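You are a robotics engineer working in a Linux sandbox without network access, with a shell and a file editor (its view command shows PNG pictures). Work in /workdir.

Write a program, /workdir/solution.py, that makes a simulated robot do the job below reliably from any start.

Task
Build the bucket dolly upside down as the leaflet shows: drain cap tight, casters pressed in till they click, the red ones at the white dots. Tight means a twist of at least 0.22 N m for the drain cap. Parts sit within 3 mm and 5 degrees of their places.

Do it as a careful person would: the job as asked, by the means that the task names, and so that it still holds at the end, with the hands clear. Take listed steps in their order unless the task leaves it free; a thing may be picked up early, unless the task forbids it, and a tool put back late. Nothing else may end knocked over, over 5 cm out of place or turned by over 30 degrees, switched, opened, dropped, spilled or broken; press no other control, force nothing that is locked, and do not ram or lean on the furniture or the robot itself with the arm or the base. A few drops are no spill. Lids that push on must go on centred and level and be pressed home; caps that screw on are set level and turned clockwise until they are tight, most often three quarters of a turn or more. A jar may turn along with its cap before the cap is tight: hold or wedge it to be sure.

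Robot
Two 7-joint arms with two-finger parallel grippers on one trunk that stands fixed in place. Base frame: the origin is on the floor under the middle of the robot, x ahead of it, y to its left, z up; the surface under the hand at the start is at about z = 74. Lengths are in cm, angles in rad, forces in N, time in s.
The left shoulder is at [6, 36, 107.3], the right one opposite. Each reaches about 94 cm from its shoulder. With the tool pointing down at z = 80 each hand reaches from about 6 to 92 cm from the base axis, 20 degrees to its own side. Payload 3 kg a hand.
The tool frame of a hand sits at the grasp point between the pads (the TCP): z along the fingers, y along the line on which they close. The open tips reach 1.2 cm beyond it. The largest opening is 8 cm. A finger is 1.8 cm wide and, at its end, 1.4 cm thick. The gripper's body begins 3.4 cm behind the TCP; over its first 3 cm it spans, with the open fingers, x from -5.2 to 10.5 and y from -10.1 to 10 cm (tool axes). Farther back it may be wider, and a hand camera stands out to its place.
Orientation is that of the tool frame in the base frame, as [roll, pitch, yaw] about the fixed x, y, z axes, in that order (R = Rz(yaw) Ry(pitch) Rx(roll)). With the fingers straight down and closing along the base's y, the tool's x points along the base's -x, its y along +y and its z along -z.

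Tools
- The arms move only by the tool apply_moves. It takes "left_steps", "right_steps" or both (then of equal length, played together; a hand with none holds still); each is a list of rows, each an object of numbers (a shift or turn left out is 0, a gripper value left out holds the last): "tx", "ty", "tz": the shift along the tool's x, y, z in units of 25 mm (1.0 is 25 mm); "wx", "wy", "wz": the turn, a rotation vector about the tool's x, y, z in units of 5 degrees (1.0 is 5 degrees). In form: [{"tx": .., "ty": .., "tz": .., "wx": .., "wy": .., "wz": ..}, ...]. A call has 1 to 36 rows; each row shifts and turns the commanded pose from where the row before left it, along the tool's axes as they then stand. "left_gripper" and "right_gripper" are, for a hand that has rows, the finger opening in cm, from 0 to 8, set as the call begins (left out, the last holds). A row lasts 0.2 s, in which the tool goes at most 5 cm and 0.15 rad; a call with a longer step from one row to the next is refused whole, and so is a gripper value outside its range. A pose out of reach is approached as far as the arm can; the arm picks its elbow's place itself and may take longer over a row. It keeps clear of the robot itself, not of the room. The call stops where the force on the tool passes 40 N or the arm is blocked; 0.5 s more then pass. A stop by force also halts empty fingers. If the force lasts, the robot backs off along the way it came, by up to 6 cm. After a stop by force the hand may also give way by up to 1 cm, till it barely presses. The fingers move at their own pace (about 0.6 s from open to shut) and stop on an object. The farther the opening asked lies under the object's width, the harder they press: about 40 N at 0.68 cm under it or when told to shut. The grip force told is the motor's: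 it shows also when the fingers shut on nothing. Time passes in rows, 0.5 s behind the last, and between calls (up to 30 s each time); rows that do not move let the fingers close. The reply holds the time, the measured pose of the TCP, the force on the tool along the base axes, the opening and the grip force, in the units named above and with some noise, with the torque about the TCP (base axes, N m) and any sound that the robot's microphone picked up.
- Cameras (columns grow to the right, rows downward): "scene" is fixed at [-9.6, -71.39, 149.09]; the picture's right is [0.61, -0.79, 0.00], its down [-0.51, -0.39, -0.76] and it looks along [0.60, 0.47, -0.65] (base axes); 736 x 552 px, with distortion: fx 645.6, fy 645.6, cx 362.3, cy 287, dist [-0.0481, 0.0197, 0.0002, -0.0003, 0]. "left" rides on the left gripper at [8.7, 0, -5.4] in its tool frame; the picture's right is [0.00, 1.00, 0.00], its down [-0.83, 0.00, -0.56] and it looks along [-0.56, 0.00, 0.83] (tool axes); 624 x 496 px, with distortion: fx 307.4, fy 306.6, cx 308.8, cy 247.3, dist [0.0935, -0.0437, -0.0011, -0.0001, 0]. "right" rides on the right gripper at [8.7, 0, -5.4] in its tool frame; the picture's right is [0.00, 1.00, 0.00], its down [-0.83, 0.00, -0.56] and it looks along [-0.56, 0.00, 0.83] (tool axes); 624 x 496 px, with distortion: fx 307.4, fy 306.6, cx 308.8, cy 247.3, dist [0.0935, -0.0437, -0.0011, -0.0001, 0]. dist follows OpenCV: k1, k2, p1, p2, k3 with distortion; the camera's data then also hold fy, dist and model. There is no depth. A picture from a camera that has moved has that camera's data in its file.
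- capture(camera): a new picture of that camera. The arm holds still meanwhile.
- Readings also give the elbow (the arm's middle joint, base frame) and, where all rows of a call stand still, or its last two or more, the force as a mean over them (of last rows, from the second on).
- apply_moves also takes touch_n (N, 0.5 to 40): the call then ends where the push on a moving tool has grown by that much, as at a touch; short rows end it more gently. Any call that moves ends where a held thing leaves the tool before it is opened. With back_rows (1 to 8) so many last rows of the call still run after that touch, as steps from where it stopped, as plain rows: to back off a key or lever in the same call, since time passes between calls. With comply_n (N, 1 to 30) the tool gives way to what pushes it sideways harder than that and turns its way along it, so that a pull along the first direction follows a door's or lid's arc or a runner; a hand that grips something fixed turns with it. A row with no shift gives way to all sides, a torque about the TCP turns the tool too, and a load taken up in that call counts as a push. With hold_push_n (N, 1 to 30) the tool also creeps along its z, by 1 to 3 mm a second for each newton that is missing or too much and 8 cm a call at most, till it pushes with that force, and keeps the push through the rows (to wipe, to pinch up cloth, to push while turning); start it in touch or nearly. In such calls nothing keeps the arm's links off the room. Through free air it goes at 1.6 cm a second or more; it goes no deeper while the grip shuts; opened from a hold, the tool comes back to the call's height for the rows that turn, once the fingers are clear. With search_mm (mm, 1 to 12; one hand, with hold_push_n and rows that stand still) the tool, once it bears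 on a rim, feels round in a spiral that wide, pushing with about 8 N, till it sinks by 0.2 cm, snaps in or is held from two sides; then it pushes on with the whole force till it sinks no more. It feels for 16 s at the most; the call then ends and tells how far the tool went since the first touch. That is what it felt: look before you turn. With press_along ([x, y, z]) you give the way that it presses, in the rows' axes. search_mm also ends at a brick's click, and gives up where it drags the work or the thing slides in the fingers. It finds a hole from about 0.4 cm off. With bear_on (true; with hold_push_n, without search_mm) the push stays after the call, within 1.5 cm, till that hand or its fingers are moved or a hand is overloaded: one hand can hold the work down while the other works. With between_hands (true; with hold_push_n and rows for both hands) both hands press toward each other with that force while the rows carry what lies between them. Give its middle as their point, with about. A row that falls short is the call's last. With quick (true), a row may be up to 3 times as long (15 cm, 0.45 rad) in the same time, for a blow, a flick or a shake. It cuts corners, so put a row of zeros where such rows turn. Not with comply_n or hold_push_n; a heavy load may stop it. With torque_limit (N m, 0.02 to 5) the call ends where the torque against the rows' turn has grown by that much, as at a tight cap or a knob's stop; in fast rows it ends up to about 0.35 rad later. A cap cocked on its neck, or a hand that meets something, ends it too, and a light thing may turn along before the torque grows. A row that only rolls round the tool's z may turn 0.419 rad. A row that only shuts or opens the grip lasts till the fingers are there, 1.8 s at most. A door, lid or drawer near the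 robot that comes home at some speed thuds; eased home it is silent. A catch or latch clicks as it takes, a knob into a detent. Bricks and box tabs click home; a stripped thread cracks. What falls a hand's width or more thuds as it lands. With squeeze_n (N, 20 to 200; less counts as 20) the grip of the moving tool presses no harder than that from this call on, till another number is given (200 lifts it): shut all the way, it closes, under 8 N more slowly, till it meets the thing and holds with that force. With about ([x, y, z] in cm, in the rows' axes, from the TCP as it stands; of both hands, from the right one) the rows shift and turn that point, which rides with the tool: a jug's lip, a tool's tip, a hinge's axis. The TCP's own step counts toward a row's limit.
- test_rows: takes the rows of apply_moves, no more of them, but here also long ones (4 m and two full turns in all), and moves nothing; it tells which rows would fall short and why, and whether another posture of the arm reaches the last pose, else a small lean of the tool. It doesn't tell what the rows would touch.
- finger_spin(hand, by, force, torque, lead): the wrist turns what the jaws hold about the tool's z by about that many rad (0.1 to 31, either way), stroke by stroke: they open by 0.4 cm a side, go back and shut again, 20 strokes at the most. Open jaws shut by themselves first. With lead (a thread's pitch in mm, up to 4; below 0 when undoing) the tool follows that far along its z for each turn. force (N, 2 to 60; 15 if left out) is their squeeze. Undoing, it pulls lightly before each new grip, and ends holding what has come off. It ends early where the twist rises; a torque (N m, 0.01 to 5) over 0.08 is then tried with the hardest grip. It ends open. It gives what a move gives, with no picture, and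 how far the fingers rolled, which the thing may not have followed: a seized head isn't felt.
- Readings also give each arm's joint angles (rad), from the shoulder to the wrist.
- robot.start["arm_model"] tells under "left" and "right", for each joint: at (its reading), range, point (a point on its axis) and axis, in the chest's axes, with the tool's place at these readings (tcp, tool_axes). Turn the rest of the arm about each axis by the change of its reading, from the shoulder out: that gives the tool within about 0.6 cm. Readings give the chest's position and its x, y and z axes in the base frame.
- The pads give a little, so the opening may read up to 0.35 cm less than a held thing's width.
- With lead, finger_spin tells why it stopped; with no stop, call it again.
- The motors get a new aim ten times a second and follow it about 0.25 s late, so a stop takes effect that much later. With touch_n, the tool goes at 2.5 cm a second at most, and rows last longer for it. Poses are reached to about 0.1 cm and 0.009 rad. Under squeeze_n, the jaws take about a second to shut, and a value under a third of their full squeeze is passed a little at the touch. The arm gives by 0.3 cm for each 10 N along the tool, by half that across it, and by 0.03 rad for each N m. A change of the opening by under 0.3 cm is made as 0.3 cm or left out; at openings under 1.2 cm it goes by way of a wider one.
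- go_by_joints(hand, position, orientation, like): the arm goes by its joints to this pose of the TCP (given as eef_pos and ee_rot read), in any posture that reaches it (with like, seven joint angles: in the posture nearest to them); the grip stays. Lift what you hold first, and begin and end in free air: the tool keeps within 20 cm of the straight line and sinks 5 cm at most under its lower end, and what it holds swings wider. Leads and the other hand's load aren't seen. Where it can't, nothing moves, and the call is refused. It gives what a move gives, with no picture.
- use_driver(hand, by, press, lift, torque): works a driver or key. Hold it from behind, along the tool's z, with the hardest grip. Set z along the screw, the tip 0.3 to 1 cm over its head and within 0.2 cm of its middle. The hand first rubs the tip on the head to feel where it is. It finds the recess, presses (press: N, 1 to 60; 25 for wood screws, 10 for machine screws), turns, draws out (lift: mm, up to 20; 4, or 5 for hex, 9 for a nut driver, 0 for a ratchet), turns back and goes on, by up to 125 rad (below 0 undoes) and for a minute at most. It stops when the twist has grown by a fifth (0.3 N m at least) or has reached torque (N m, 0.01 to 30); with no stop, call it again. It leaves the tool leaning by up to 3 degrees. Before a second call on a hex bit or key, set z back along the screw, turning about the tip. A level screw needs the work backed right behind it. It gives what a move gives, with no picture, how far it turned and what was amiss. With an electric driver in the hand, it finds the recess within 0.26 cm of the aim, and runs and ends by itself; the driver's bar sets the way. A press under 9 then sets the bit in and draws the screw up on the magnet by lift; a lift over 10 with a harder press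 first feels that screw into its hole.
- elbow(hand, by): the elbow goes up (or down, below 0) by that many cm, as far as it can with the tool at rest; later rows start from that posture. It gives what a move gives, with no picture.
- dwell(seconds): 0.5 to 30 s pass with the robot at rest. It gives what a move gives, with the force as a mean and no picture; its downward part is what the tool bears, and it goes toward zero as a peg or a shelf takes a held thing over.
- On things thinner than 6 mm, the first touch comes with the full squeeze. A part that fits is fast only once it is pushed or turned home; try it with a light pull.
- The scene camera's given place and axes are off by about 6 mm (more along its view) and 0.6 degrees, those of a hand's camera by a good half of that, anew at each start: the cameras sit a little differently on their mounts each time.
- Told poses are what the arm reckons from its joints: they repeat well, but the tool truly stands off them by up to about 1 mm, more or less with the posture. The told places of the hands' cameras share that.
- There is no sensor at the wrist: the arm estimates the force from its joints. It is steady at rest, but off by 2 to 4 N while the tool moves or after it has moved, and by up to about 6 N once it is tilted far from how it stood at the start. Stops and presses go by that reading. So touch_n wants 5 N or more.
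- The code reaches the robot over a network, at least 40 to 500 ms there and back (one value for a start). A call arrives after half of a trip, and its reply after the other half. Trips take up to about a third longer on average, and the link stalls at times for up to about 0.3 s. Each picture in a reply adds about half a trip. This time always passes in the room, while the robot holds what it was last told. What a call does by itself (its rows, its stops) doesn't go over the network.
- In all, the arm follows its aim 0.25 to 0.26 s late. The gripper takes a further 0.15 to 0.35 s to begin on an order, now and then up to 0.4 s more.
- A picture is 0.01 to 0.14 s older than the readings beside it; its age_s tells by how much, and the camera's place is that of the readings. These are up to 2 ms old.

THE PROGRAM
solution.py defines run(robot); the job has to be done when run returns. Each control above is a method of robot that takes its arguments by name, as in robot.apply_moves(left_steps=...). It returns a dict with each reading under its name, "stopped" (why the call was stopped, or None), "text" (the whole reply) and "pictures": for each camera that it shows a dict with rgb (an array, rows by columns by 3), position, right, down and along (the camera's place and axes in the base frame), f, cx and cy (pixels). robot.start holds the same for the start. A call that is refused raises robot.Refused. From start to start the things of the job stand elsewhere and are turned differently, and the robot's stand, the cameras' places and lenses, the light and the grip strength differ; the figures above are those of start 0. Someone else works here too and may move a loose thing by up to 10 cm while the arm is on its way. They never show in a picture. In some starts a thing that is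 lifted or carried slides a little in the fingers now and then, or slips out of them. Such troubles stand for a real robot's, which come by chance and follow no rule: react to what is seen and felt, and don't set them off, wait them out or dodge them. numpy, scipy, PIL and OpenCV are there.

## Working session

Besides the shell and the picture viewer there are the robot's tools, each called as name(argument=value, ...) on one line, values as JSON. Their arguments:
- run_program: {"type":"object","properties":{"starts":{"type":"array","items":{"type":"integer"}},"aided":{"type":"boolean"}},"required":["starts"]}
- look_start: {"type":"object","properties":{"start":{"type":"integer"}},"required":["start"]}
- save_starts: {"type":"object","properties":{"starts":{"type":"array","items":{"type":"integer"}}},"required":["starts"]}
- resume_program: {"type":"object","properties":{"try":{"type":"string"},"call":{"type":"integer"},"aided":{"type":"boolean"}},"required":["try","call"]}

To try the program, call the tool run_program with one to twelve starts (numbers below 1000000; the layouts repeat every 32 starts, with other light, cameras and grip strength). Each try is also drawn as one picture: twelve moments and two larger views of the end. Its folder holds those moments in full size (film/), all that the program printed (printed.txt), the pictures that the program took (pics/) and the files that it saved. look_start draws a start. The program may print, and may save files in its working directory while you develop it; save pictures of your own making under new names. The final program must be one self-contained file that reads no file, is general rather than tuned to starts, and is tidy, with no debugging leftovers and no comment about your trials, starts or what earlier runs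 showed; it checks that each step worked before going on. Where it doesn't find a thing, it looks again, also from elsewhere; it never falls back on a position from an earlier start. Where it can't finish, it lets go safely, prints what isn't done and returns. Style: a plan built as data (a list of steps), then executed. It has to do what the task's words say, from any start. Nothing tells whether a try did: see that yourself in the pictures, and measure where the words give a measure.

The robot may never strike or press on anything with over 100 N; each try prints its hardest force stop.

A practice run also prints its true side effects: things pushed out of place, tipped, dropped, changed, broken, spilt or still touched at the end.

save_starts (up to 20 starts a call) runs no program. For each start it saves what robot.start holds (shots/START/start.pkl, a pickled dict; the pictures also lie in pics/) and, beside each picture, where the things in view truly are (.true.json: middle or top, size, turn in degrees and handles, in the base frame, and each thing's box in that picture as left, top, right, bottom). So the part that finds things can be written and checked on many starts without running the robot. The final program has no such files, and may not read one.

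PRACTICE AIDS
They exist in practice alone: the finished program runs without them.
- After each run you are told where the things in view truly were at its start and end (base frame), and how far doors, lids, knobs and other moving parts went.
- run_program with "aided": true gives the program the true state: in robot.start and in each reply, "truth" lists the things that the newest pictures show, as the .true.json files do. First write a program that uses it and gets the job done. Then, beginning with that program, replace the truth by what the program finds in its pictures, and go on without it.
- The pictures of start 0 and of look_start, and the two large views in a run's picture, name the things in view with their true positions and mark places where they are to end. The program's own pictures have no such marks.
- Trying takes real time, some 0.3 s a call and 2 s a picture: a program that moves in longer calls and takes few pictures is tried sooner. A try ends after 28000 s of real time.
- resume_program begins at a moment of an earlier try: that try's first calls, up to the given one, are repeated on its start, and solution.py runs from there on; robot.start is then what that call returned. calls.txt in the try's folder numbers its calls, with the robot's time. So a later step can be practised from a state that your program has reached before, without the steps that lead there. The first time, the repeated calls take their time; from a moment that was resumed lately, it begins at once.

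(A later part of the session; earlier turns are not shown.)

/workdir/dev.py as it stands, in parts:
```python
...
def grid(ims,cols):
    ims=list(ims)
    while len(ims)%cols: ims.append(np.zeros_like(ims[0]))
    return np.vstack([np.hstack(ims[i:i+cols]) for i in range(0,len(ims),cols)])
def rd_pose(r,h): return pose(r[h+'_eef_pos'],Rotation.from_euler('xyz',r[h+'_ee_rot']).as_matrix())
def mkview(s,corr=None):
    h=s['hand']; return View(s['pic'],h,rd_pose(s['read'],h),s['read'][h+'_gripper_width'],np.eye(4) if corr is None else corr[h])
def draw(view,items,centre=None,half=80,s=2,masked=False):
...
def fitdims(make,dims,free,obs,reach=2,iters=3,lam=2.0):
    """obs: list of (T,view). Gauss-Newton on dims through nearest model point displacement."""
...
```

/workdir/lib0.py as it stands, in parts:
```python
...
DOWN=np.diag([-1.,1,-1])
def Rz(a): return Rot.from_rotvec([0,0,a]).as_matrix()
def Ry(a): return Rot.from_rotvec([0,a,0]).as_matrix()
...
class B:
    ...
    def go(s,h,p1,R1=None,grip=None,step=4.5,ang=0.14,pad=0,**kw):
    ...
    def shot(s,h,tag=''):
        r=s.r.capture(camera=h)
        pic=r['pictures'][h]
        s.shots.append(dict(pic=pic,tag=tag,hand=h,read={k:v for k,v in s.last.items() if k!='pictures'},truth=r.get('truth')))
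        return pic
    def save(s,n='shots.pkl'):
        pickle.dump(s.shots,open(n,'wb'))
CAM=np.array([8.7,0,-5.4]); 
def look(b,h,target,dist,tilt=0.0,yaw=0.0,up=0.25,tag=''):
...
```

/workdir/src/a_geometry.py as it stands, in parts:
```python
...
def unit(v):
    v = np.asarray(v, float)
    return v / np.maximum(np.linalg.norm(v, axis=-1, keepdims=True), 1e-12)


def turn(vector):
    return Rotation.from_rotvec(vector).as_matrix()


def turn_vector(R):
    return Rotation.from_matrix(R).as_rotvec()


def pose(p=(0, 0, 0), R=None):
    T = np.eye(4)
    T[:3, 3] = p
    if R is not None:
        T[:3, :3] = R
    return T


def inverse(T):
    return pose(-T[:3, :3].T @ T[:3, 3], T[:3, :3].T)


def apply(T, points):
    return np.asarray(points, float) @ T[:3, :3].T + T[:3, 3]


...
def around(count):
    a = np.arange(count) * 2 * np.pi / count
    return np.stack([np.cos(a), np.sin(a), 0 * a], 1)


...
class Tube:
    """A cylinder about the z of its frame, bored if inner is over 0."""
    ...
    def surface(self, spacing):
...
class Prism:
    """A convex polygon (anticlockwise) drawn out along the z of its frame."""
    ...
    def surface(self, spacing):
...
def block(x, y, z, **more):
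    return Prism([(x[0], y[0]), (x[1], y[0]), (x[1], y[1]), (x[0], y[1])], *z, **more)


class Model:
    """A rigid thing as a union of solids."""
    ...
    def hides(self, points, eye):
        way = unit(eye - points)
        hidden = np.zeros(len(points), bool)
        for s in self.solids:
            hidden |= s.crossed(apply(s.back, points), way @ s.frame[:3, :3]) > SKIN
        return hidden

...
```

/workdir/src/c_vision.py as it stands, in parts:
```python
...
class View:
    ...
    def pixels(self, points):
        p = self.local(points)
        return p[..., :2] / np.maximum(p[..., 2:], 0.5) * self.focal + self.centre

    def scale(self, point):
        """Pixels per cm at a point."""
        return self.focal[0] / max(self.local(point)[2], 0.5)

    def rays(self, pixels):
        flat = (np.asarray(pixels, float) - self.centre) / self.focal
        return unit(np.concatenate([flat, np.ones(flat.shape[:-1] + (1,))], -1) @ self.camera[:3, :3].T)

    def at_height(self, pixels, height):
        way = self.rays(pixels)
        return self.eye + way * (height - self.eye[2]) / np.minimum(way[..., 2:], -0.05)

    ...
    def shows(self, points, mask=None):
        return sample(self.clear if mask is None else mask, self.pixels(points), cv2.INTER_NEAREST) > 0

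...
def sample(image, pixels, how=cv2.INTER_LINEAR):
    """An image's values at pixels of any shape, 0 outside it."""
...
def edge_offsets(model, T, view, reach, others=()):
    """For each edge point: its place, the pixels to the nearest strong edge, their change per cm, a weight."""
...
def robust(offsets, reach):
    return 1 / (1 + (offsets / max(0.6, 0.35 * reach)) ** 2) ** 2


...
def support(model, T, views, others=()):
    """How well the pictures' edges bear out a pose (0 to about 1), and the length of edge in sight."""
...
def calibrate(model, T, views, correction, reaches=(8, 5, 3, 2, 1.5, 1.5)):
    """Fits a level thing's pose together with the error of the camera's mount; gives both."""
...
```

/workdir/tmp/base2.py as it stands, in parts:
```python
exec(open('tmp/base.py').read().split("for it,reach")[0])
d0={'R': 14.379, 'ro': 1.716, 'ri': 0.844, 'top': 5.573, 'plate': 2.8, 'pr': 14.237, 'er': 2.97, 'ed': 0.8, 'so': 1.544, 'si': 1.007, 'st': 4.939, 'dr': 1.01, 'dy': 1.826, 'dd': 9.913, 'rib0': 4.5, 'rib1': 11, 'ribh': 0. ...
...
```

View /workdir/tmp/a.png

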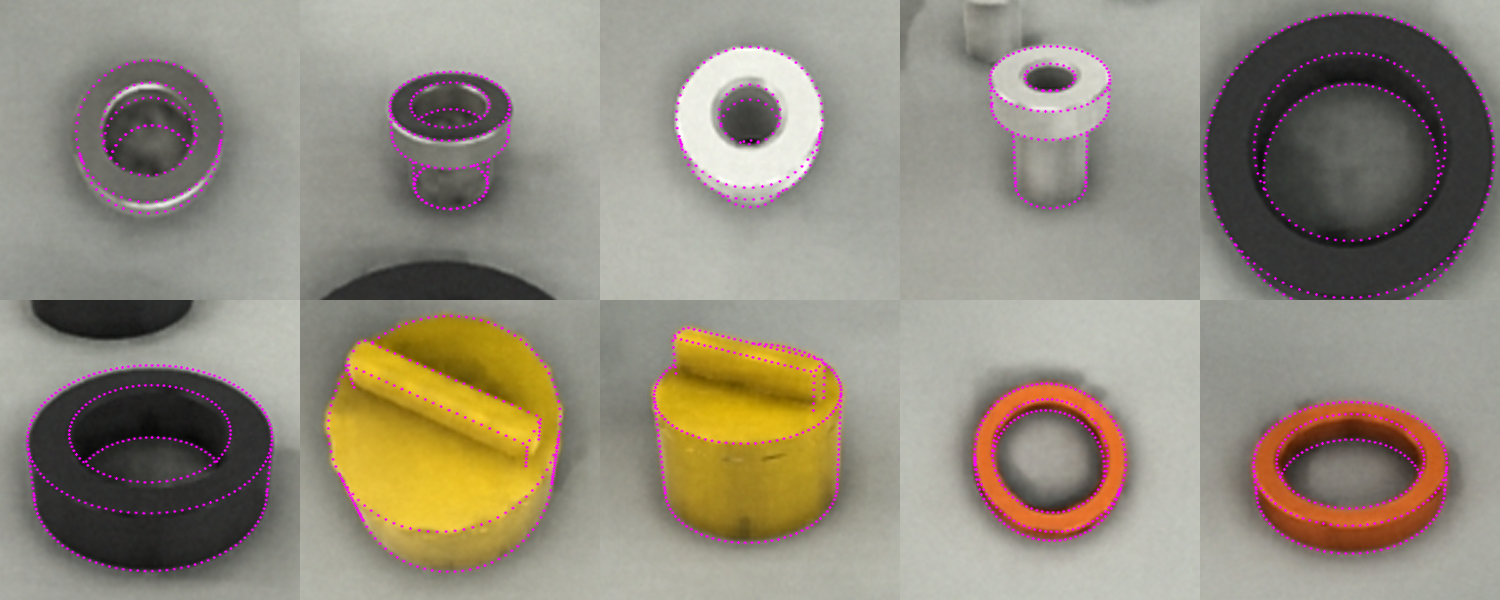

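```bash
cd /workdir; cat > tmp/cast.py <<'E'
import sys; sys.path.insert(0,'.')
from dev import *
C=pickle.load(open('tmp/C0.pkl','rb'))
S=pickle.load(open('runs/004_start0/shots.pkl','rb'))
V=[mkview(s,C) for s in S]
SIDE=pose(R=np.stack([X,Z,-Y],1))
def mk(red):
  def make(sr,sl,dr,dh,ph,x0,x1,wx,wr,tw,fr,fw,hr,fo,a0,a1,az,b0,b1,bz,p1,pw,pz0,pz1,nut):
    A=SIDE@pose([wx,6.4,0])
    plate=[(x0,dh),(x1,dh),(a1,az),(b1,bz),(b0,bz),(a0,az)]
    s=[Tube(sr,0,sl,rims=(1,0,1)),Tube(dr,sl,dh),block((x0,x1),(-fo,fo),(dh,ph),rims=(0,.5,0)),
       Tube(wr,-tw,tw,0,A),Tube(fr,-fw,fw,0,A,rims=(.5,.5,0)),Tube(hr,-fw-.02,fw+.02,0,A,rims=(2,2,0)),Tube(.33,-nut,nut,0,A,rims=(.5,.5,.5)),
       Prism(plate,fo-.2,fo,SIDE,rims=(.3,1,0)),Prism(plate,-fo,-fo+.2,SIDE,rims=(1,.3,0))]
    if red: s.append(block((x1,p1),(-pw,pw),(pz0,pz1)))
    return Model(s,.2)
  return make
d=dict(sr=.5,sl=2.4,dr=1.45,dh=3.05,ph=3.3,x0=-1.4,x1=1.9,wx=1.5,wr=2.5,tw=.6,fr=2.15,fw=1.0,hr=1.25,fo=1.3,a0=.85,a1=2.15,az=6.6,b0=1.25,b1=1.75,bz=7.0,p1=4.6,pw=.9,pz0=3.3,pz1=3.6,nut=1.5)
def tp(c,yaw,roll,red): 
    R=turn(Z*np.radians(yaw))@turn(X*np.radians(roll)); return pose(np.array(c)-R@[1.55 if red else 1.25,0,4.45],R)
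O=[[0,None,(22,23),([42.5,18,75.5],151)],[0,None,(24,),([45.5,33.2,75.5],-65)],[1,tp([54,14.9,78.8],-90,0,1),(25,26,27)]]
for o in O[:2]:
    m=mk(0)(**d);vs=[V[i] for i in o[2]]
    c=[fit(m,tp(*o[3],r,0),vs,FREE,(8,6,4,3)) for r in(90,-90)]
    sc=[support(m,T,vs)[0] for T in c];print(sc);o[1]=c[np.argmax(sc)]
for r in(6,5,4,4,3,3,2,2,2):
    for o in O: o[1]=fit(mk(o[0])(**d),o[1],[V[i] for i in o[2]],FREE,(r,r))
    d,e=fitdims(mk(0),d,[k for k in d if k not in('p1','pw','pz0','pz1','wx')],[(o[1],V[i]) for o in O for i in o[2]],r,1,lam=100)
    d,e=fitdims(mk(1),d,['p1','pw','pz0','pz1'],[(o[1],V[i]) for o in O[2:] for i in o[2]],r,1,lam=100)
print(d,e)
for o in O: print(apply(o[1],[1.55 if o[0] else 1.25,0,4.45]),Rotation.from_matrix(o[1][:3,:3]).as_euler('xyz',True))
cv2.imwrite('tmp/a.png',grid([draw(V[i],[(mk(o[0])(**d),o[1])],apply(o[1],[1,0,4.5]),105,2.3) for o in O for i in o[2]],3))
E
time python3 tmp/cast.py
```

```text
[np.float64(0.542495361224114), np.float64(-0.03272589552298634)]
[np.float64(-0.02508809056902794), np.float64(0.5367128442926562)]
{'sr': 0.511, 'sl': 2.318, 'dr': 1.449, 'dh': 3.036, 'ph': 3.028, 'x0': -1.496, 'x1': 2.092, 'wx': 1.5, 'wr': 2.565, 'tw': 0.444, 'fr': 2.215, 'fw': 1.037, 'hr': 1.364, 'fo': 1.329, 'a0': 0.514, 'a1': 2.233, 'az': 6.682, 'b0': 1.171, 'b1': 1.552, 'bz': 7.133, 'p1': 4.531, 'pw': 0.937, 'pz0': 3.126, 'pz1': 3.58, 'nut': 1.493} 0.3673319956397948
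[42.55 18.14 75.52] [ 91.41   2.83 150.63]
[45.56 33.27 75.68] [-91.89   7.59 -64.83]
[53.97 15.02 79.1 ] [ -1.04  -0.26 -90.01]
real	0m8.383s
user	0m7.950s
sys	0m0.618s
```

View /workdir/tmp/a.png

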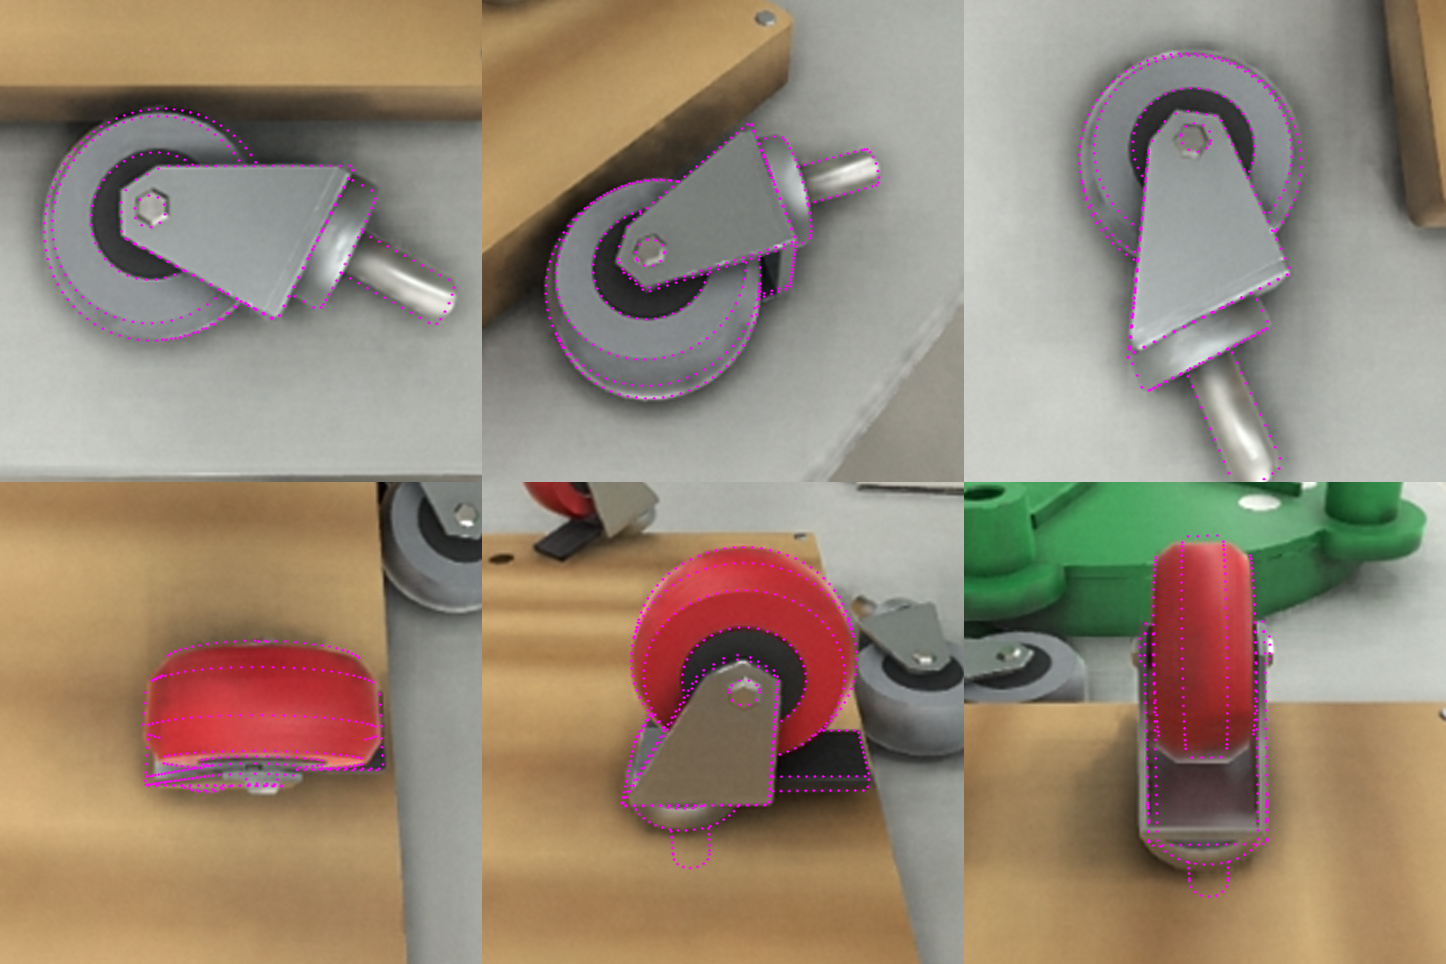

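```bash
cd /workdir
cat lib0.py > solution.py; cat >> solution.py <<'E'
def run(robot):
    b=B(robot)
    b.go('right',[45,-55,105],DOWN)
    c=[58,-11,77]
    for h in('left','right'):
        for dist,tilt,yaw in[(32,-.3,0),(26,.35,0),(25,-.2,1.4),(25,-.2,-1.4),(17,-.1,0)]:
            look(b,h,c,dist,tilt,yaw,up=.15,tag='base')
        b.go(h,[50,30 if h=='left' else -45,100],DOWN)
    b.go('right',[72,-58,86],DOWN)
    for g in(8,5,2.5,0):
        b.go('right',b.pose('right')[0],grip=g,pad=4);b.shot('right',f'g{g}')
    b.go('right',[55,-40,100],DOWN,grip=8)
    b.go('left',[55,5,100],DOWN,grip=4)
    R=Rz(np.pi/2)@Ry(-0.95)@DOWN
    b.go('right',np.array([55,-23,106])-R@CAM,R,pad=2);b.shot('right','side')
    b.go('left',[55,5,100],Rz(np.pi/2)@DOWN,pad=2);b.shot('right','back')
    b.go('left',[55,5,100],DOWN,pad=2)
    b.go('left',[55,5,100],Rz(-np.pi/2)@DOWN,pad=2);b.shot('right','front')
    b.go('left',[55,25,100],DOWN)
    r=robot.test_rows(left_steps=[dict(tx=-4),dict(tx=-20)]);print({k:v for k,v in r.items() if k!='pictures'})
    r=robot.test_rows(left_steps=[dict(tx=-4)]);print({k:v for k,v in r.items() if k!='pictures'})
    b.save()
E
```

```text
(no output)
```

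run_program(starts=[0])

```text
start 0: the program ran to its end; ended at 77 s after 44 calls; force stops 0; side effects: none; picture: runs/006_start0/film.png
truly, at the start (base frame, cm): rubber bumper middle [64.4, -59.9, 74.8], turned 141.0 degrees; caster sleeve middle [63.2, -42.7, 75.5], turned 51.0 degrees; rubber bumper middle [52.6, -49.1, 74.8], turned 168.0 degrees; caster sleeve middle [73.4, -45.6, 75.5], turned 144.0 degrees; rubber bumper middle [51.7, -40.8, 74.8], turned -10.0 degrees; caster sleeve middle [43.5, -42.9, 75.5], turned -46.0 degrees; rubber bumper middle [44.9, -61.7, 74.8], turned -59.0 degrees; caster sleeve middle [39.9, -27.3, 75.5], turned 163.0 degrees; rubber bumper middle [55.0, -61.4, 74.8], turned -62.0 degrees; caster sleeve middle [69.1, -41.0, 75.5], turned 92.0 degrees; drain strainer middle [59.2, -49.3, 75.2], turned 113.0 degrees; drain gasket middle [86.5, -53.2, 74.4], turned -100.0 degrees; plain caster middle [42.5, 18.0, 75.5], turned 151.0 degrees; plain caster middle [45.5, 33.2, 75.5], turned -65.0 degrees; braked caster middle [54.0, 14.9, 78.8], turned -90.0 degrees; braked caster middle [71.1, 21.8, 78.8], turned 140.0 degrees
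truly, at the end (base frame, cm): rubber bumper middle [64.4, -59.9, 74.8], turned 141.0 degrees; caster sleeve middle [63.2, -42.7, 75.5], turned 51.0 degrees; rubber bumper middle [52.6, -49.1, 74.8], turned 168.0 degrees; caster sleeve middle [73.4, -45.6, 75.5], turned 144.0 degrees; rubber bumper middle [51.7, -40.8, 74.8], turned -10.0 degrees; caster sleeve middle [43.5, -42.9, 75.5], turned -46.0 degrees; rubber bumper middle [44.9, -61.7, 74.8], turned -59.0 degrees; caster sleeve middle [39.9, -27.3, 75.5], turned 163.0 degrees; rubber bumper middle [55.0, -61.4, 74.8], turned -62.0 degrees; caster sleeve middle [69.1, -41.0, 75.5], turned 92.0 degrees; drain strainer middle [59.2, -49.3, 75.2], turned 113.0 degrees; drain gasket middle [86.5, -53.2, 74.4], turned -100.0 degrees; plain caster middle [42.5, 18.0, 75.5], turned 151.0 degrees; plain caster middle [45.5, 33.2, 75.5], turned -65.0 degrees; braked caster middle [54.0, 14.9, 78.8], turned -90.0 degrees; braked caster middle [71.1, 21.8, 78.8], turned 140.0 degrees
{'stopped': None, 'text': 'left hand would fall short: row 2 (row 2: the arm is stretched; short by 30.3 cm and 0.0 rad; no clear posture reaches the last pose from here)', 'left hand would fall short': 'row 2 (row 2: the arm is stretched; short by 30.3 cm and 0.0 rad; no clear posture reaches the last pose from here)'}
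{'stopped': None, 'text': 'every row is in reach', 'every row is in reach': ''}
```

```bash
cd /workdir; cat > tmp/g.py <<'E'
exec(open('tmp/base.py').read().split("S=pickle")[0])
d0={'R': 14.379, 'ro': 1.716, 'ri': 0.844, 'top': 5.573, 'plate': 2.8, 'pr': 14.237, 'er': 2.97, 'ed': 0.8, 'so': 1.544, 'si': 1.007, 'st': 4.939, 'dr': 1.01, 'dy': 1.826, 'dd': 9.913, 'rib0': 4.5, 'rib1': 11, 'ribh': 0.771, 'ribw': 0.193}
S=pickle.load(open('runs/006_start0/shots.pkl','rb'));S4=pickle.load(open('runs/004_start0/shots.pkl','rb'))
C=pickle.load(open('tmp/C0.pkl','rb'))
V={h:[mkview(s) for s in S[:10]+S4[:12] if s['hand']==h] for h in('left','right')}
T={h:pose([58,-11,74.65]) for h in V}
for sc in(1.0,.995,.99,.985,.98):
    d={k:v*sc for k,v in d0.items()}
    m=make(**d)
    for h in V:
        T[h],C[h]=calibrate(m,T[h],V[h],C[h],(5,4,3,2,1.5,1.5,1.5))
        o=np.concatenate([np.c_[edge_offsets(m,T[h],v,1.5)[1::2]] for v in V[h]]);w=o[:,1]*robust(o[:,0],2)
        print(sc,h,T[h][:3,3],round(T[h][2,3]+d['plate'],2),C[h][:3,3],np.degrees(turn_vector(C[h][:3,:3])),round(np.sum(w*o[:,0]**2)/w.sum(),4))
    pickle.dump(C,open(f'tmp/C0_{sc}.pkl','wb'))
C=pickle.load(open('tmp/C0_0.99.pkl','rb'))
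ims=[]
for s,plane in zip(S[14:],'xyy'):
    v=mkview(s,C);L=rd_pose(s['read'],'left')
    a=np.arange(-14,14,.06);z=np.arange(-24,4,.06);A,Zz=np.meshgrid(a,z)
    P=np.stack([A,0*A,Zz],-1) if plane=='x' else np.stack([0*A,A,Zz],-1)
    im=sample(v.rgb,v.pixels(apply(L,P)))[:,:,::-1].astype(np.uint8).copy()
    for k in range(-12,13,2): cv2.line(im,(int((k+14)/.06),455),(int((k+14)/.06),466),(0,0,255));cv2.putText(im,str(k),(int((k+14)/.06)-8,450),0,.35,(0,0,255))
    for k in range(-22,4,2): cv2.line(im,(0,int((k+24)/.06)),(10,int((k+24)/.06)),(0,0,255));cv2.putText(im,str(k),(12,int((k+24)/.06)+4),0,.35,(0,0,255))
    ims.append(im);print(apply(inverse(L),v.eye))
cv2.imwrite('tmp/a.png',grid(ims,3))
E
time python3 tmp/g.py
```

```text
1.0 left [ 58.   -10.97  74.72] 77.52 [ 0.15  0.37 -0.2 ] [-0.44  0.03  0.03] 0.0957
1.0 right [ 58.   -11.09  74.6 ] 77.4 [-0.25  0.22 -0.66] [-0.14 -0.21 -0.18] 0.1059
0.995 left [ 58.01 -10.96  74.74] 77.53 [ 0.15  0.36 -0.07] [-0.45  0.02  0.04] 0.0847
0.995 right [ 58.   -11.08  74.61] 77.4 [-0.25  0.2  -0.53] [-0.14 -0.21 -0.16] 0.0953
0.99 left [ 58.01 -10.95  74.76] 77.53 [0.15 0.34 0.05] [-0.44  0.02  0.04] 0.0721
0.99 right [ 58.   -11.07  74.63] 77.4 [-0.26  0.18 -0.4 ] [-0.15 -0.21 -0.18] 0.0837
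0.985 left [ 58.01 -10.94  74.78] 77.54 [0.14 0.33 0.16] [-0.44  0.02  0.04] 0.0719
0.985 right [ 58.   -11.06  74.64] 77.4 [-0.26  0.15 -0.28] [-0.15 -0.19 -0.21] 0.0778
0.98 left [ 58.02 -10.94  74.8 ] 77.54 [0.14 0.32 0.28] [-0.44  0.02  0.05] 0.0802
0.98 right [ 58.   -11.05  74.65] 77.4 [-0.26  0.13 -0.15] [-0.16 -0.19 -0.19] 0.0848
[ -0.35 -28.44  -6.02]
[28.39 -0.45 -6.33]
[-28.38   0.37  -6.24]
real	0m10.356s
user	0m10.113s
sys	0m0.563s
```

View /workdir/tmp/a.png

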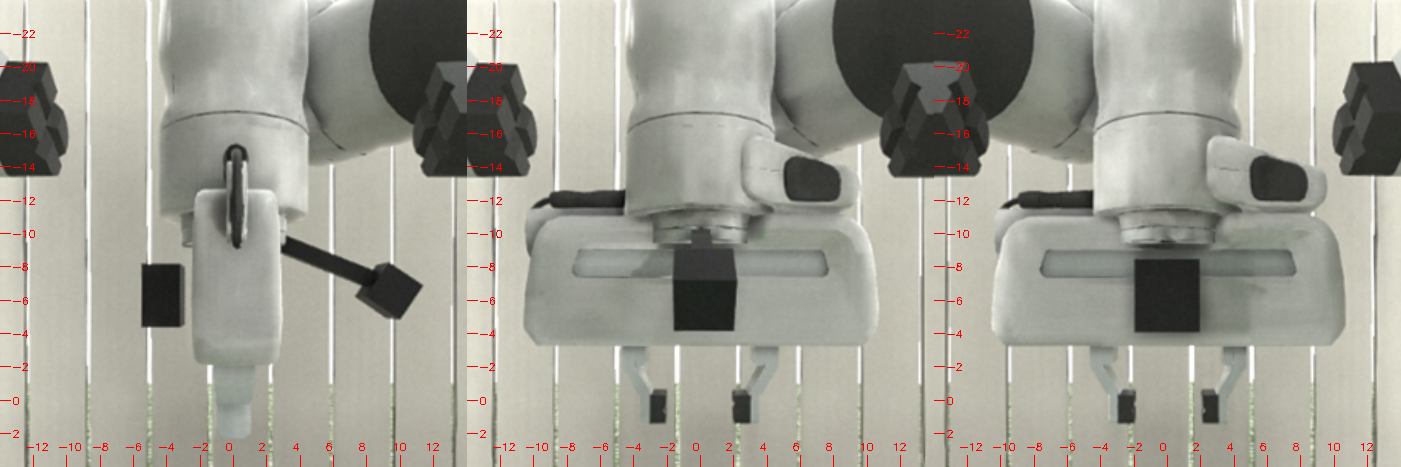

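```bash
cd /workdir; cat > tmp/f.py <<'E'
import sys; sys.path.insert(0,'.')
from dev import *
S=pickle.load(open('runs/006_start0/shots.pkl','rb'))
C=pickle.load(open('tmp/C0_0.985.pkl','rb'))
def fm(opening):
  def make(w,t0,t1,zt,lw,o1,i1,zk,pi):
    g=opening/2;solids=[]
    for side in (1, -1):
        frame = pose(R=np.stack([side * Y, Z, side * X], 1))
        tip = [(g+pi, t0), (g + 1.4, t0), (g + 1.4, t1), (g+pi, t1)]
        link = [(g + i1, zk), (g + o1, zk), (g + 1.55, t0), (g + zt, t0)]
        root=[(g+i1,-3.4),(g+o1,-3.4),(g+o1,zk),(g+i1,zk)]
        solids += [Prism(tip, -w, w, frame), Prism(link, -lw, lw, frame),Prism(root, -lw, lw, frame)]
    return Model(solids, 0.1)
  return make
d=dict(w=.9,t0=-.6,t1=1.2,zt=.85,lw=1.05,o1=2.65,i1=1.75,zk=-2.3,pi=0.1)
ims=[]
for s in S[10:14]:
    v=mkview(s,C);print(s['read']['right_gripper_width'])
    ims.append(draw(v,[(fm(s['read']['right_gripper_width'])(**d),v.tool)],s=2)[:380,130:800])
cv2.imwrite('tmp/a.png',grid(ims,2))
E
time python3 tmp/f.py
```

```text
8.0
4.99
2.51
0.0
real	0m0.697s
user	0m0.913s
sys	0m0.059s
```

View /workdir/tmp/a.png

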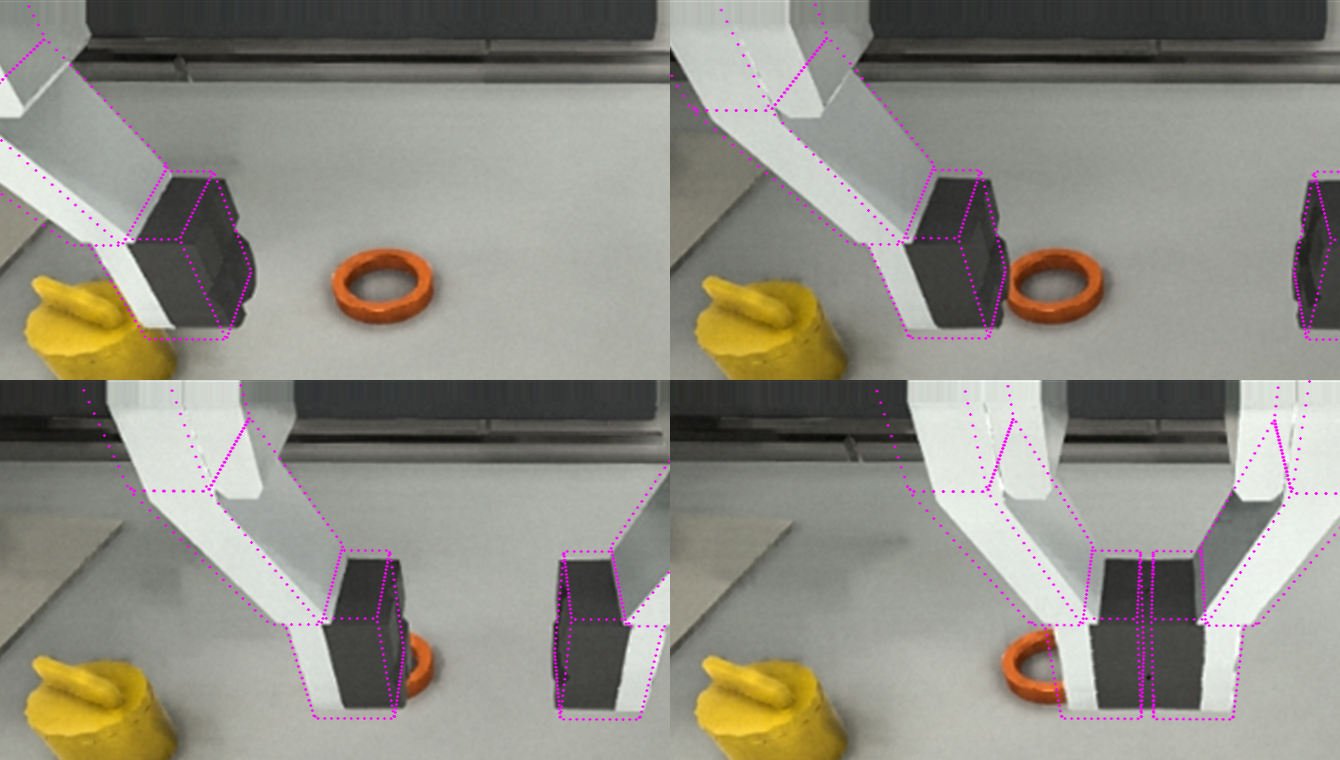

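```bash
cd /workdir; cat > src/b_models.py <<'E'


# ------------------------------------------------------------------ the gripper (in the tool's frame)

CAMERA = np.array([8.7, 0, -5.4])
CAMERA_LEAN = 0.596  # between the tool's z and the camera's view
PAD = 0.3  # the pads' middle lies this far beyond the TCP
DOWN = np.diag([-1.0, 1.0, -1.0])


def finger_model(opening, margin=0.0):
    g, m = opening / 2, margin
    solids = []
    for side in (1, -1):
        frame = pose(R=np.stack([side * Y, Z, side * X], 1))
        tip = [(g - m, -0.6 - m), (g + 1.45 + m, -0.6 - m), (g + 1.4 + m, 1.15 + m), (g - m, 1.15 + m)]
        link = [(g + 1.7 - m, -2.3), (g + 2.65 + m, -2.3), (g + 1.5 + m, -0.6), (g + 0.8 - m, -0.6)]
        solids += [Prism(tip, -0.9 - m, 0.9 + m, frame), Prism(link, -1.0 - m, 1.0 + m, frame),
                   block((g + 1.0 - m, g + 2.65 + m), (-3.6, -2.3), (-1.05 - m, 1.05 + m), frame=frame)]
    return Model(solids, 0.25)


HAND = Model([
    block((-2.4, 2.4), (-10.2, 10.2), (-11, -3.4)),
    block((-3.2, 3.2), (-4, 4), (-11, -6)),
    block((-5.3, -2.4), (-1.7, 1.7), (-8.2, -4.3)),
    block((2.4, 7.5), (-0.6, 0.6), (-10, -6.5)),
    block((7.3, 11.5), (-1.5, 1.5), (-8.4, -4.4)),
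    Tube(8.9, -16, -11.2),
    Tube(6.0, -27, -16),
], 0.7)

# ------------------------------------------------------------------ the things (z up, origin under their middle)

PLATE, SOCKET_TOP, SPIGOT_TOP = 3.45, 6.2, 5.55
SOCKETS = 14.2 * around(5)
BRAKED = (2, 3)  # the sockets with the white dots
DOTS = np.array([turn(Z * k * 2 * np.pi / 5) @ [9.78, side * 1.8, PLATE] for k in BRAKED for side in (-1, 1)])
STEM, WHEEL = 2.4, np.array([1.5, 0, 6.4])


def base_model():
    solids = [Tube(14.05, 0, PLATE, stuff="green", rims=(0, 1, 0)),
              Tube(1.52, PLATE, SPIGOT_TOP, 0.99, rims=(0, 1, 0.5))]
    for k, socket in enumerate(SOCKETS):
        solids += [Tube(1.695, PLATE, SOCKET_TOP, 0.835, pose(socket), rims=(0, 1, 1)),
                   Tube(2.93, PLATE - 1, PLATE - 0.01, 0, pose(socket), rims=(0, 1, 0)),
                   block((4.45, 11), (-0.19, 0.19), (PLATE, PLATE + 0.76), frame=pose(R=turn(Z * k * 2 * np.pi / 5)),
                         rims=(0, 0.3, 0))]
    return Model(solids + [Tube(1.0, 0, 0.02, 0, pose(dot), rims=(0, 2, 0)) for dot in DOTS])


def flanged_model(flange, body, bore, under, height, stuff):
    return Model([Tube(flange, under, height, bore, stuff=stuff, rims=(0.6, 1, 1)),
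                  Tube(body, 0, under, bore, rims=(0.3, 0, 1))], 0.15)


def caster_model(tyre, braked):
    side = pose(R=np.stack([X, Z, -Y], 1))
    axle = pose(WHEEL) @ side
    cheek = [(-1.45, 3.05), (2.1, 3.05), (2.2, 6.65), (1.55, 7.1), (1.17, 7.1), (0.55, 6.65)]
    solids = [Tube(0.5, 0, STEM, rims=(0.5, 0, 1)), Tube(1.45, STEM, 3.05),
              block((-1.45, 2.1), (-1.3, 1.3), (3.05, 3.3), rims=(0.5, 0.2, 0)),
              Tube(2.5, -0.6, 0.6, 0, axle, tyre), Tube(2.18, -1.0, 1.0, 0, axle, tyre, (0.5, 0.5, 0)),
              Tube(1.33, -1.03, 1.03, 0, axle, "black", (2, 2, 0)), Tube(0.33, -1.5, 1.5, 0, axle, rims=(0.4, 0.4, 0.4)),
              Prism(cheek, 1.1, 1.3, side, rims=(0.3, 1, 0)), Prism(cheek, -1.3, -1.1, side, rims=(1, 0.3, 0))]
    if braked:
        solids.append(block((2.1, 4.55), (-0.92, 0.92), (3.15, 3.55), stuff="black"))
    return Model(solids, 0.2)


BASE = base_model()
STRAINER = flanged_model(1.3, 0.9, 0.8, 1.6, 2.3, "steel")
SLEEVE = flanged_model(1.25, 0.8, 0.54, 2.25, 3.0, "white")
GASKET = Model([Tube(2.2, 0, 0.8, 1.66, stuff="orange", rims=(0.7, 1, 1))], 0.2)
BUMPER = Model([Tube(2.7, 0, 1.6, 1.8, stuff="black")], 0.25)
CAP = Model([Tube(2.1, 0, 2.78, stuff="yellow", rims=(1, 0.7, 1)),
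             block((-1.75, 1.75), (-0.28, 0.28), (2.78, 3.8), stuff="yellow", rims=(0, 0.7, 0.5))], 0.2)
RED_CASTER = caster_model("red", True)
GREY_CASTER = caster_model("tyre", False)
E
cat > tmp/m.py <<'E'
import sys; sys.path.insert(0,'.')
from dev import *
C=pickle.load(open('tmp/C0_0.985.pkl','rb'))
S=pickle.load(open('runs/005_start0/shots.pkl','rb'));V=[mkview(s,C) for s in S]
S3=pickle.load(open('runs/003_start0/shots.pkl','rb'));V3=[mkview(s,C) for s in S3]
def rack(l,w,h): return Model([block((-l,l),(-w,w),(0,h),rims=(.5,1,.5))],.5)
ims=[]
for d,T in[(dict(l=12.7,w=8.2,h=2.8),pose([59,21.5,74])),(dict(l=14.5,w=2,h=2.3),pose([56.5,-34.5,74]))]:
    for r in(12,10,8,6,4,3,2,2):
        T=fit(rack(**d),T,V,SEATED,(r,r));d,e=fitdims(rack,d,list(d),[(T,v) for v in V],r,1)
    print(d,e,T[:3,3],turn_vector(T[:3,:3]))
    ims.append(draw(V[6 if T[1,3]>0 else 3],[(rack(**d),T)],T[:3,3],160,1.5))
def tri(obs):
    A=np.zeros((3,3));b=np.zeros(3)
    for v,uv in obs:
        r=v.rays(uv);M=np.eye(3)-np.outer(r,r);A+=M;b+=M@v.eye
    return np.linalg.solve(A,b)
f=lambda u,v:(623-u,495-v)
tl=tri([(V3[1],f(193,65)),(V3[4],f(845-624,54))]);bl=tri([(V3[1],f(191,330)),(V3[4],f(839-624,405)),(V3[7],f(149,821-496))]);br=V3[1].at_height(f(571,376),74.2)
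print(tl,bl,br,np.linalg.norm(tl-bl),np.linalg.norm(br-bl))
def leaf(w,h,lean): return Model([block((0,h),(-w,w),(-.3,0),frame=pose([0,0,.2],turn(-Y*lean)),rims=(0,1,0))],.6)
d=dict(w=np.linalg.norm(br-bl)/2,h=np.linalg.norm(tl-bl),lean=np.arcsin((tl-bl)[2]/np.linalg.norm(tl-bl)))
y=unit(bl-br);T=pose([*(bl+br)[:2]/2,74],turn(Z*(np.arctan2(y[1],y[0])-np.pi/2)))
for r in(8,6,4,3,2,2):
    T=fit(leaf(**d),T,V+V3[:6],SEATED,(r,r));d,e=fitdims(leaf,d,['w','h'],[(T,v) for v in V+V3[:6]],r,1)
print(d,e,T[:3,3],turn_vector(T[:3,:3]))
cv2.imwrite('tmp/a.png',np.hstack(ims+[cv2.resize(draw(V[3],[(leaf(**d),T)],s=1),(604,480))]))
E
time python3 tmp/m.py
```

```text
{'l': 12.996, 'w': 7.64, 'h': 2.844} 0.2448637763712822 [59.05 20.91 74.01] [-0. -0.  0.]
{'l': 14.117, 'w': 2.395, 'h': 1.911} 0.26606917091445925 [ 57.24 -34.54  74.01] [-0.  0. -0.]
[101.52   5.4  100.8 ] [85.86  7.22 74.79] [ 80.08 -35.7   74.2 ] 30.410454342025186 43.316915648617
{'w': 21.62, 'h': 30.667, 'lean': np.float64(1.0259005261830954)} 0.32149250685684944 [ 83.48 -14.    74.06] [ 0.   -0.   -0.14]
real	0m3.042s
user	0m2.580s
sys	0m0.514s
```

View /workdir/tmp/a.png

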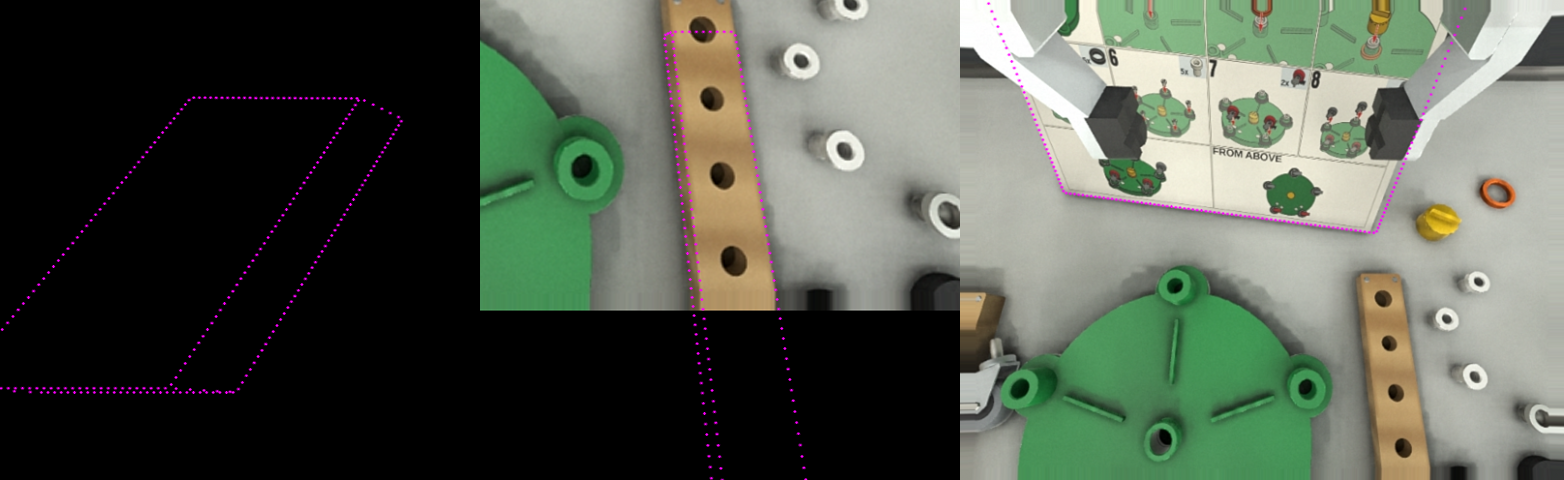

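```bash
cd /workdir; cat >> dev.py <<'E'
def topview(v,x0,x1,y0,y1,z,s,ticks=5):
    Xg,Yg=np.meshgrid(np.arange(x1,x0,-1/s),np.arange(y1,y0,-1/s),indexing='ij')
    im=sample(v.rgb,v.pixels(np.stack([Xg,Yg,0*Xg+z],-1)))[:,:,::-1].astype(np.uint8).copy()
    for x in range(int(np.ceil(x0/ticks))*ticks,int(x1),ticks): k=int((x1-x)*s);cv2.line(im,(0,k),(8,k),(0,0,255));cv2.putText(im,str(x),(10,k+4),0,.35,(0,0,255))
    for y in range(int(np.ceil(y0/ticks))*ticks,int(y1),ticks): k=int((y1-y)*s);cv2.line(im,(k,0),(k,8),(0,0,255));cv2.putText(im,str(y),(k-8,20),0,.35,(0,0,255))
    return im
E
cat > tmp/m.py <<'E'
import sys; sys.path.insert(0,'.')
from dev import *
C=pickle.load(open('tmp/C0_0.985.pkl','rb'))
S=pickle.load(open('runs/005_start0/shots.pkl','rb'));V=[mkview(s,C) for s in S]
print([(v.hand,v.eye) for v in V])
def rack(l,w,h): return Model([block((-l,l),(-w,w),(0,h),rims=(.5,1,.5))],.5)
for d,T in[(dict(l=13,w=8.5,h=2.8),pose([59,20,74])),(dict(l=16,w=2.3,h=2.),pose([59,-34.5,74]))]:
    for r in(12,10,8,6,4,3,2,2):
        T=fit(rack(**d),T,V,SEATED,(r,r));d,e=fitdims(rack,d,list(d),[(T,v) for v in V],r,1)
    print(d,e,T[:3,3],turn_vector(T[:3,:3]))
cv2.imwrite('tmp/a.png',np.hstack([topview(V[7],40,80,8,34,76.8,12),topview(V[6],40,80,-45,-25,76,12),topview(V[1],40,80,-45,-25,76,12)]))
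E
time python3 tmp/m.py
```

```text
[('left', array([ 42.49,  45.18, 110.86])), ('right', array([ 42.1 , -20.37, 111.22])), ('left', array([ 66.4 ,  42.41, 110.82])), ('right', array([ 66.11, -20.33, 111.19])), ('right', array([ 66.11, -52.33, 111.33])), ('left', array([ 66.53,  12.2 , 110.98])), ('right', array([ 42.19, -52.21, 111.22])), ('left', array([ 42.46,  15.21, 110.89]))]
{'l': 12.997, 'w': 8.511, 'h': 2.848} 0.2923260919317967 [59.06 20.03 74.  ] [ 0. -0.  0.]
{'l': 15.71, 'w': 2.392, 'h': 1.926} 0.26593678597566067 [ 58.83 -34.55  73.99] [-0.  0. -0.]
real	0m1.471s
user	0m1.530s
sys	0m0.143s
```

View /workdir/tmp/a.png

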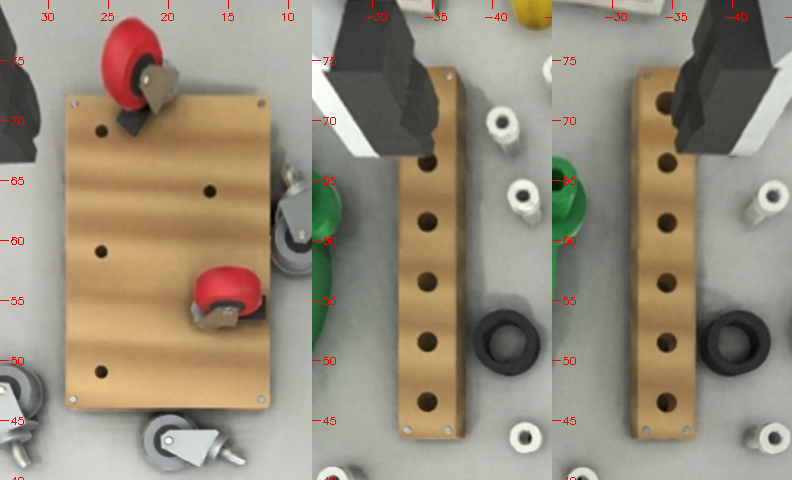

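```bash
cd /workdir; cat >> src/b_models.py <<'E'
CASTER_RACK = Model([block((-13, 13), (-8.5, 8.5), (0, 2.8), stuff="wood", rims=(0.5, 1, 0.5))], 0.6)
SLEEVE_RACK = Model([block((-15.5, 15.5), (-2.4, 2.4), (0, 2.0), stuff="wood", rims=(0.5, 1, 0.5))], 0.6)
LEAFLET = Model([block((0, 30.6), (-21.6, 21.6), (-0.5, 0), frame=pose(0.3 * Z, turn(-1.03 * Y)), stuff="paper",
                       rims=(0, 1, 0))], 0.8)
E
cat >> dev.py <<'E'
MODELS={'rubber bumper':BUMPER,'caster sleeve':SLEEVE,'drain strainer':STRAINER,'drain gasket':GASKET,'drain cap':CAP,'plain caster':GREY_CASTER,'braked caster':RED_CASTER}
def alltruth(S):
    D={}
    for s in S:
        for t in s.get('truth') or []: D[(t['name'],tuple(t['centre']))]=t
    return list(D.values())
E
cat > tmp/col.py <<'E'
import sys; sys.path.insert(0,'.')
from dev import *
import collections
st=collections.defaultdict(list)
for i in range(12):
    S=pickle.load(open(f'runs/005_start{i}/shots.pkl','rb'));V=[mkview(s) for s in S]
    refs=[]
    for v in V:
        lg=np.log(v.smooth+4);v.lab=np.stack([lg.mean(2),lg[...,0]-lg[...,1],lg[...,2]-(lg[...,0]+lg[...,1])/2],-1)
        G=np.stack(np.meshgrid(np.arange(42,84,1.),np.arange(-50,40,1.),[74]),-1).reshape(-1,3);G=G[v.shows(G)]
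        c=sample(v.lab,v.pixels(G));c=c[(abs(c[:,1])<.15)&(abs(c[:,2])<.2)&(c[:,0]>4.2)]
        ref=np.median(c,0);v.lab-=ref;refs.append(ref);st['table'].append(c[::20]-ref)
    if i<3: print(np.array(refs).T)
    for t in alltruth(S):
        m=MODELS[t['name']]
        if 'caster' in t['name'] and 'sleeve' not in t['name']:
            if t['tilt'] not in(0,91):continue
            c=[turn(Z*np.radians(t['yaw']))@turn(X*np.radians(r)) for r in((0,) if t['tilt']==0 else(91,-91))]
            c=[pose(t['centre']-R@[t['size'][0]/2-1.5,0,4.45],R) for R in c]
        else:c=[pose([*t['centre'][:2],t['foot_top_z'][0]])]
        for v in V:
            if not v.shows(np.array(t['centre'])) or v.scale(t['centre'])<7:continue
            f=[fit(m,T,[v],(.3,.3,.05,.02,.02,.05),(5,3,2)) for T in c];sc=[support(m,T,[v])[0] for T in f];T=f[np.argmax(sc)]
            st['sup '+t['name']].append([[max(sc),0,0]])
            for s in m.solids:
                P=apply(s.frame,s.surface(.15));P=P[~m.hides(P,apply(inverse(T),v.eye))];P=apply(T,P);P=P[v.shows(P)]
                if len(P)>5 and s.stuff: st[t['name']+' '+s.stuff].append(np.median(sample(v.lab,v.pixels(P)),0)[None])
    if i==0:
        for n,p in dict(wood=[60,22,76.8],green=[58,-5,77.5],paper=[86,-10,77],cap=[81.4,-43.2,76.8]).items(): print(n,np.array([sample(v.lab,v.pixels(p)) for v in V if v.shows(np.array(p))]).T.tolist().__len__(),np.array([sample(v.lab,v.pixels(p)) for v in V if v.shows(np.array(p))]).T)
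for k,x in sorted(st.items()):
    x=np.vstack(x);print(k,len(x),*[np.percentile(x[:,j],[1,10,50,90,99]) for j in range(1 if k[:3]=='sup' else 3)])
E
time python3 tmp/col.py
```

```text
[[ 5.2   5.09  5.1   5.14  5.15  5.1   5.11  5.2 ]
 [-0.01 -0.02 -0.01 -0.02 -0.01 -0.01 -0.01 -0.01]
 [-0.03 -0.05 -0.04 -0.05 -0.05 -0.04 -0.05 -0.04]]
wood 3 [[-0.41 -0.41 -0.26 -0.38]
 [ 0.28  0.27  0.24  0.27]
 [-0.55 -0.49 -0.46 -0.52]]
green 3 [[-0.61 -0.48 -0.53 -0.77]
 [-0.75 -0.59 -0.7  -0.91]
 [-0.1  -0.1  -0.1  -0.09]]
paper 3 [[ 0.32  0.33  0.23  0.26]
 [ 0.03  0.03  0.02  0.02]
 [-0.04 -0.04 -0.04 -0.04]]
cap 3 [[-0.19 -0.3  -0.51]
 [ 0.18  0.19  0.22]
 [-1.47 -1.39 -1.91]]
[[ 4.88  5.07  4.9   5.06  5.11  5.03  5.2   5.  ]
 [-0.05  0.01 -0.05  0.02  0.01 -0.05  0.02 -0.05]
 [ 0.03 -0.04  0.03 -0.04 -0.04  0.04 -0.04  0.04]]
[[ 5.06  5.2   5.13  5.18  5.23  5.16  5.22  5.06]
 [-0.02 -0.04 -0.02 -0.04 -0.04 -0.03 -0.04 -0.03]
 [ 0.03  0.04  0.02  0.03  0.04  0.03  0.04  0.03]]Traceback (most recent call last):
  File "/workdir/tmp/col.py", line 15, in <module>
    m=MODELS[t['name']]
      ~~~~~~^^^^^^^^^^^
KeyError: 'green dolly base'

real	0m5.720s
user	0m5.653s
sys	0m0.466s
```

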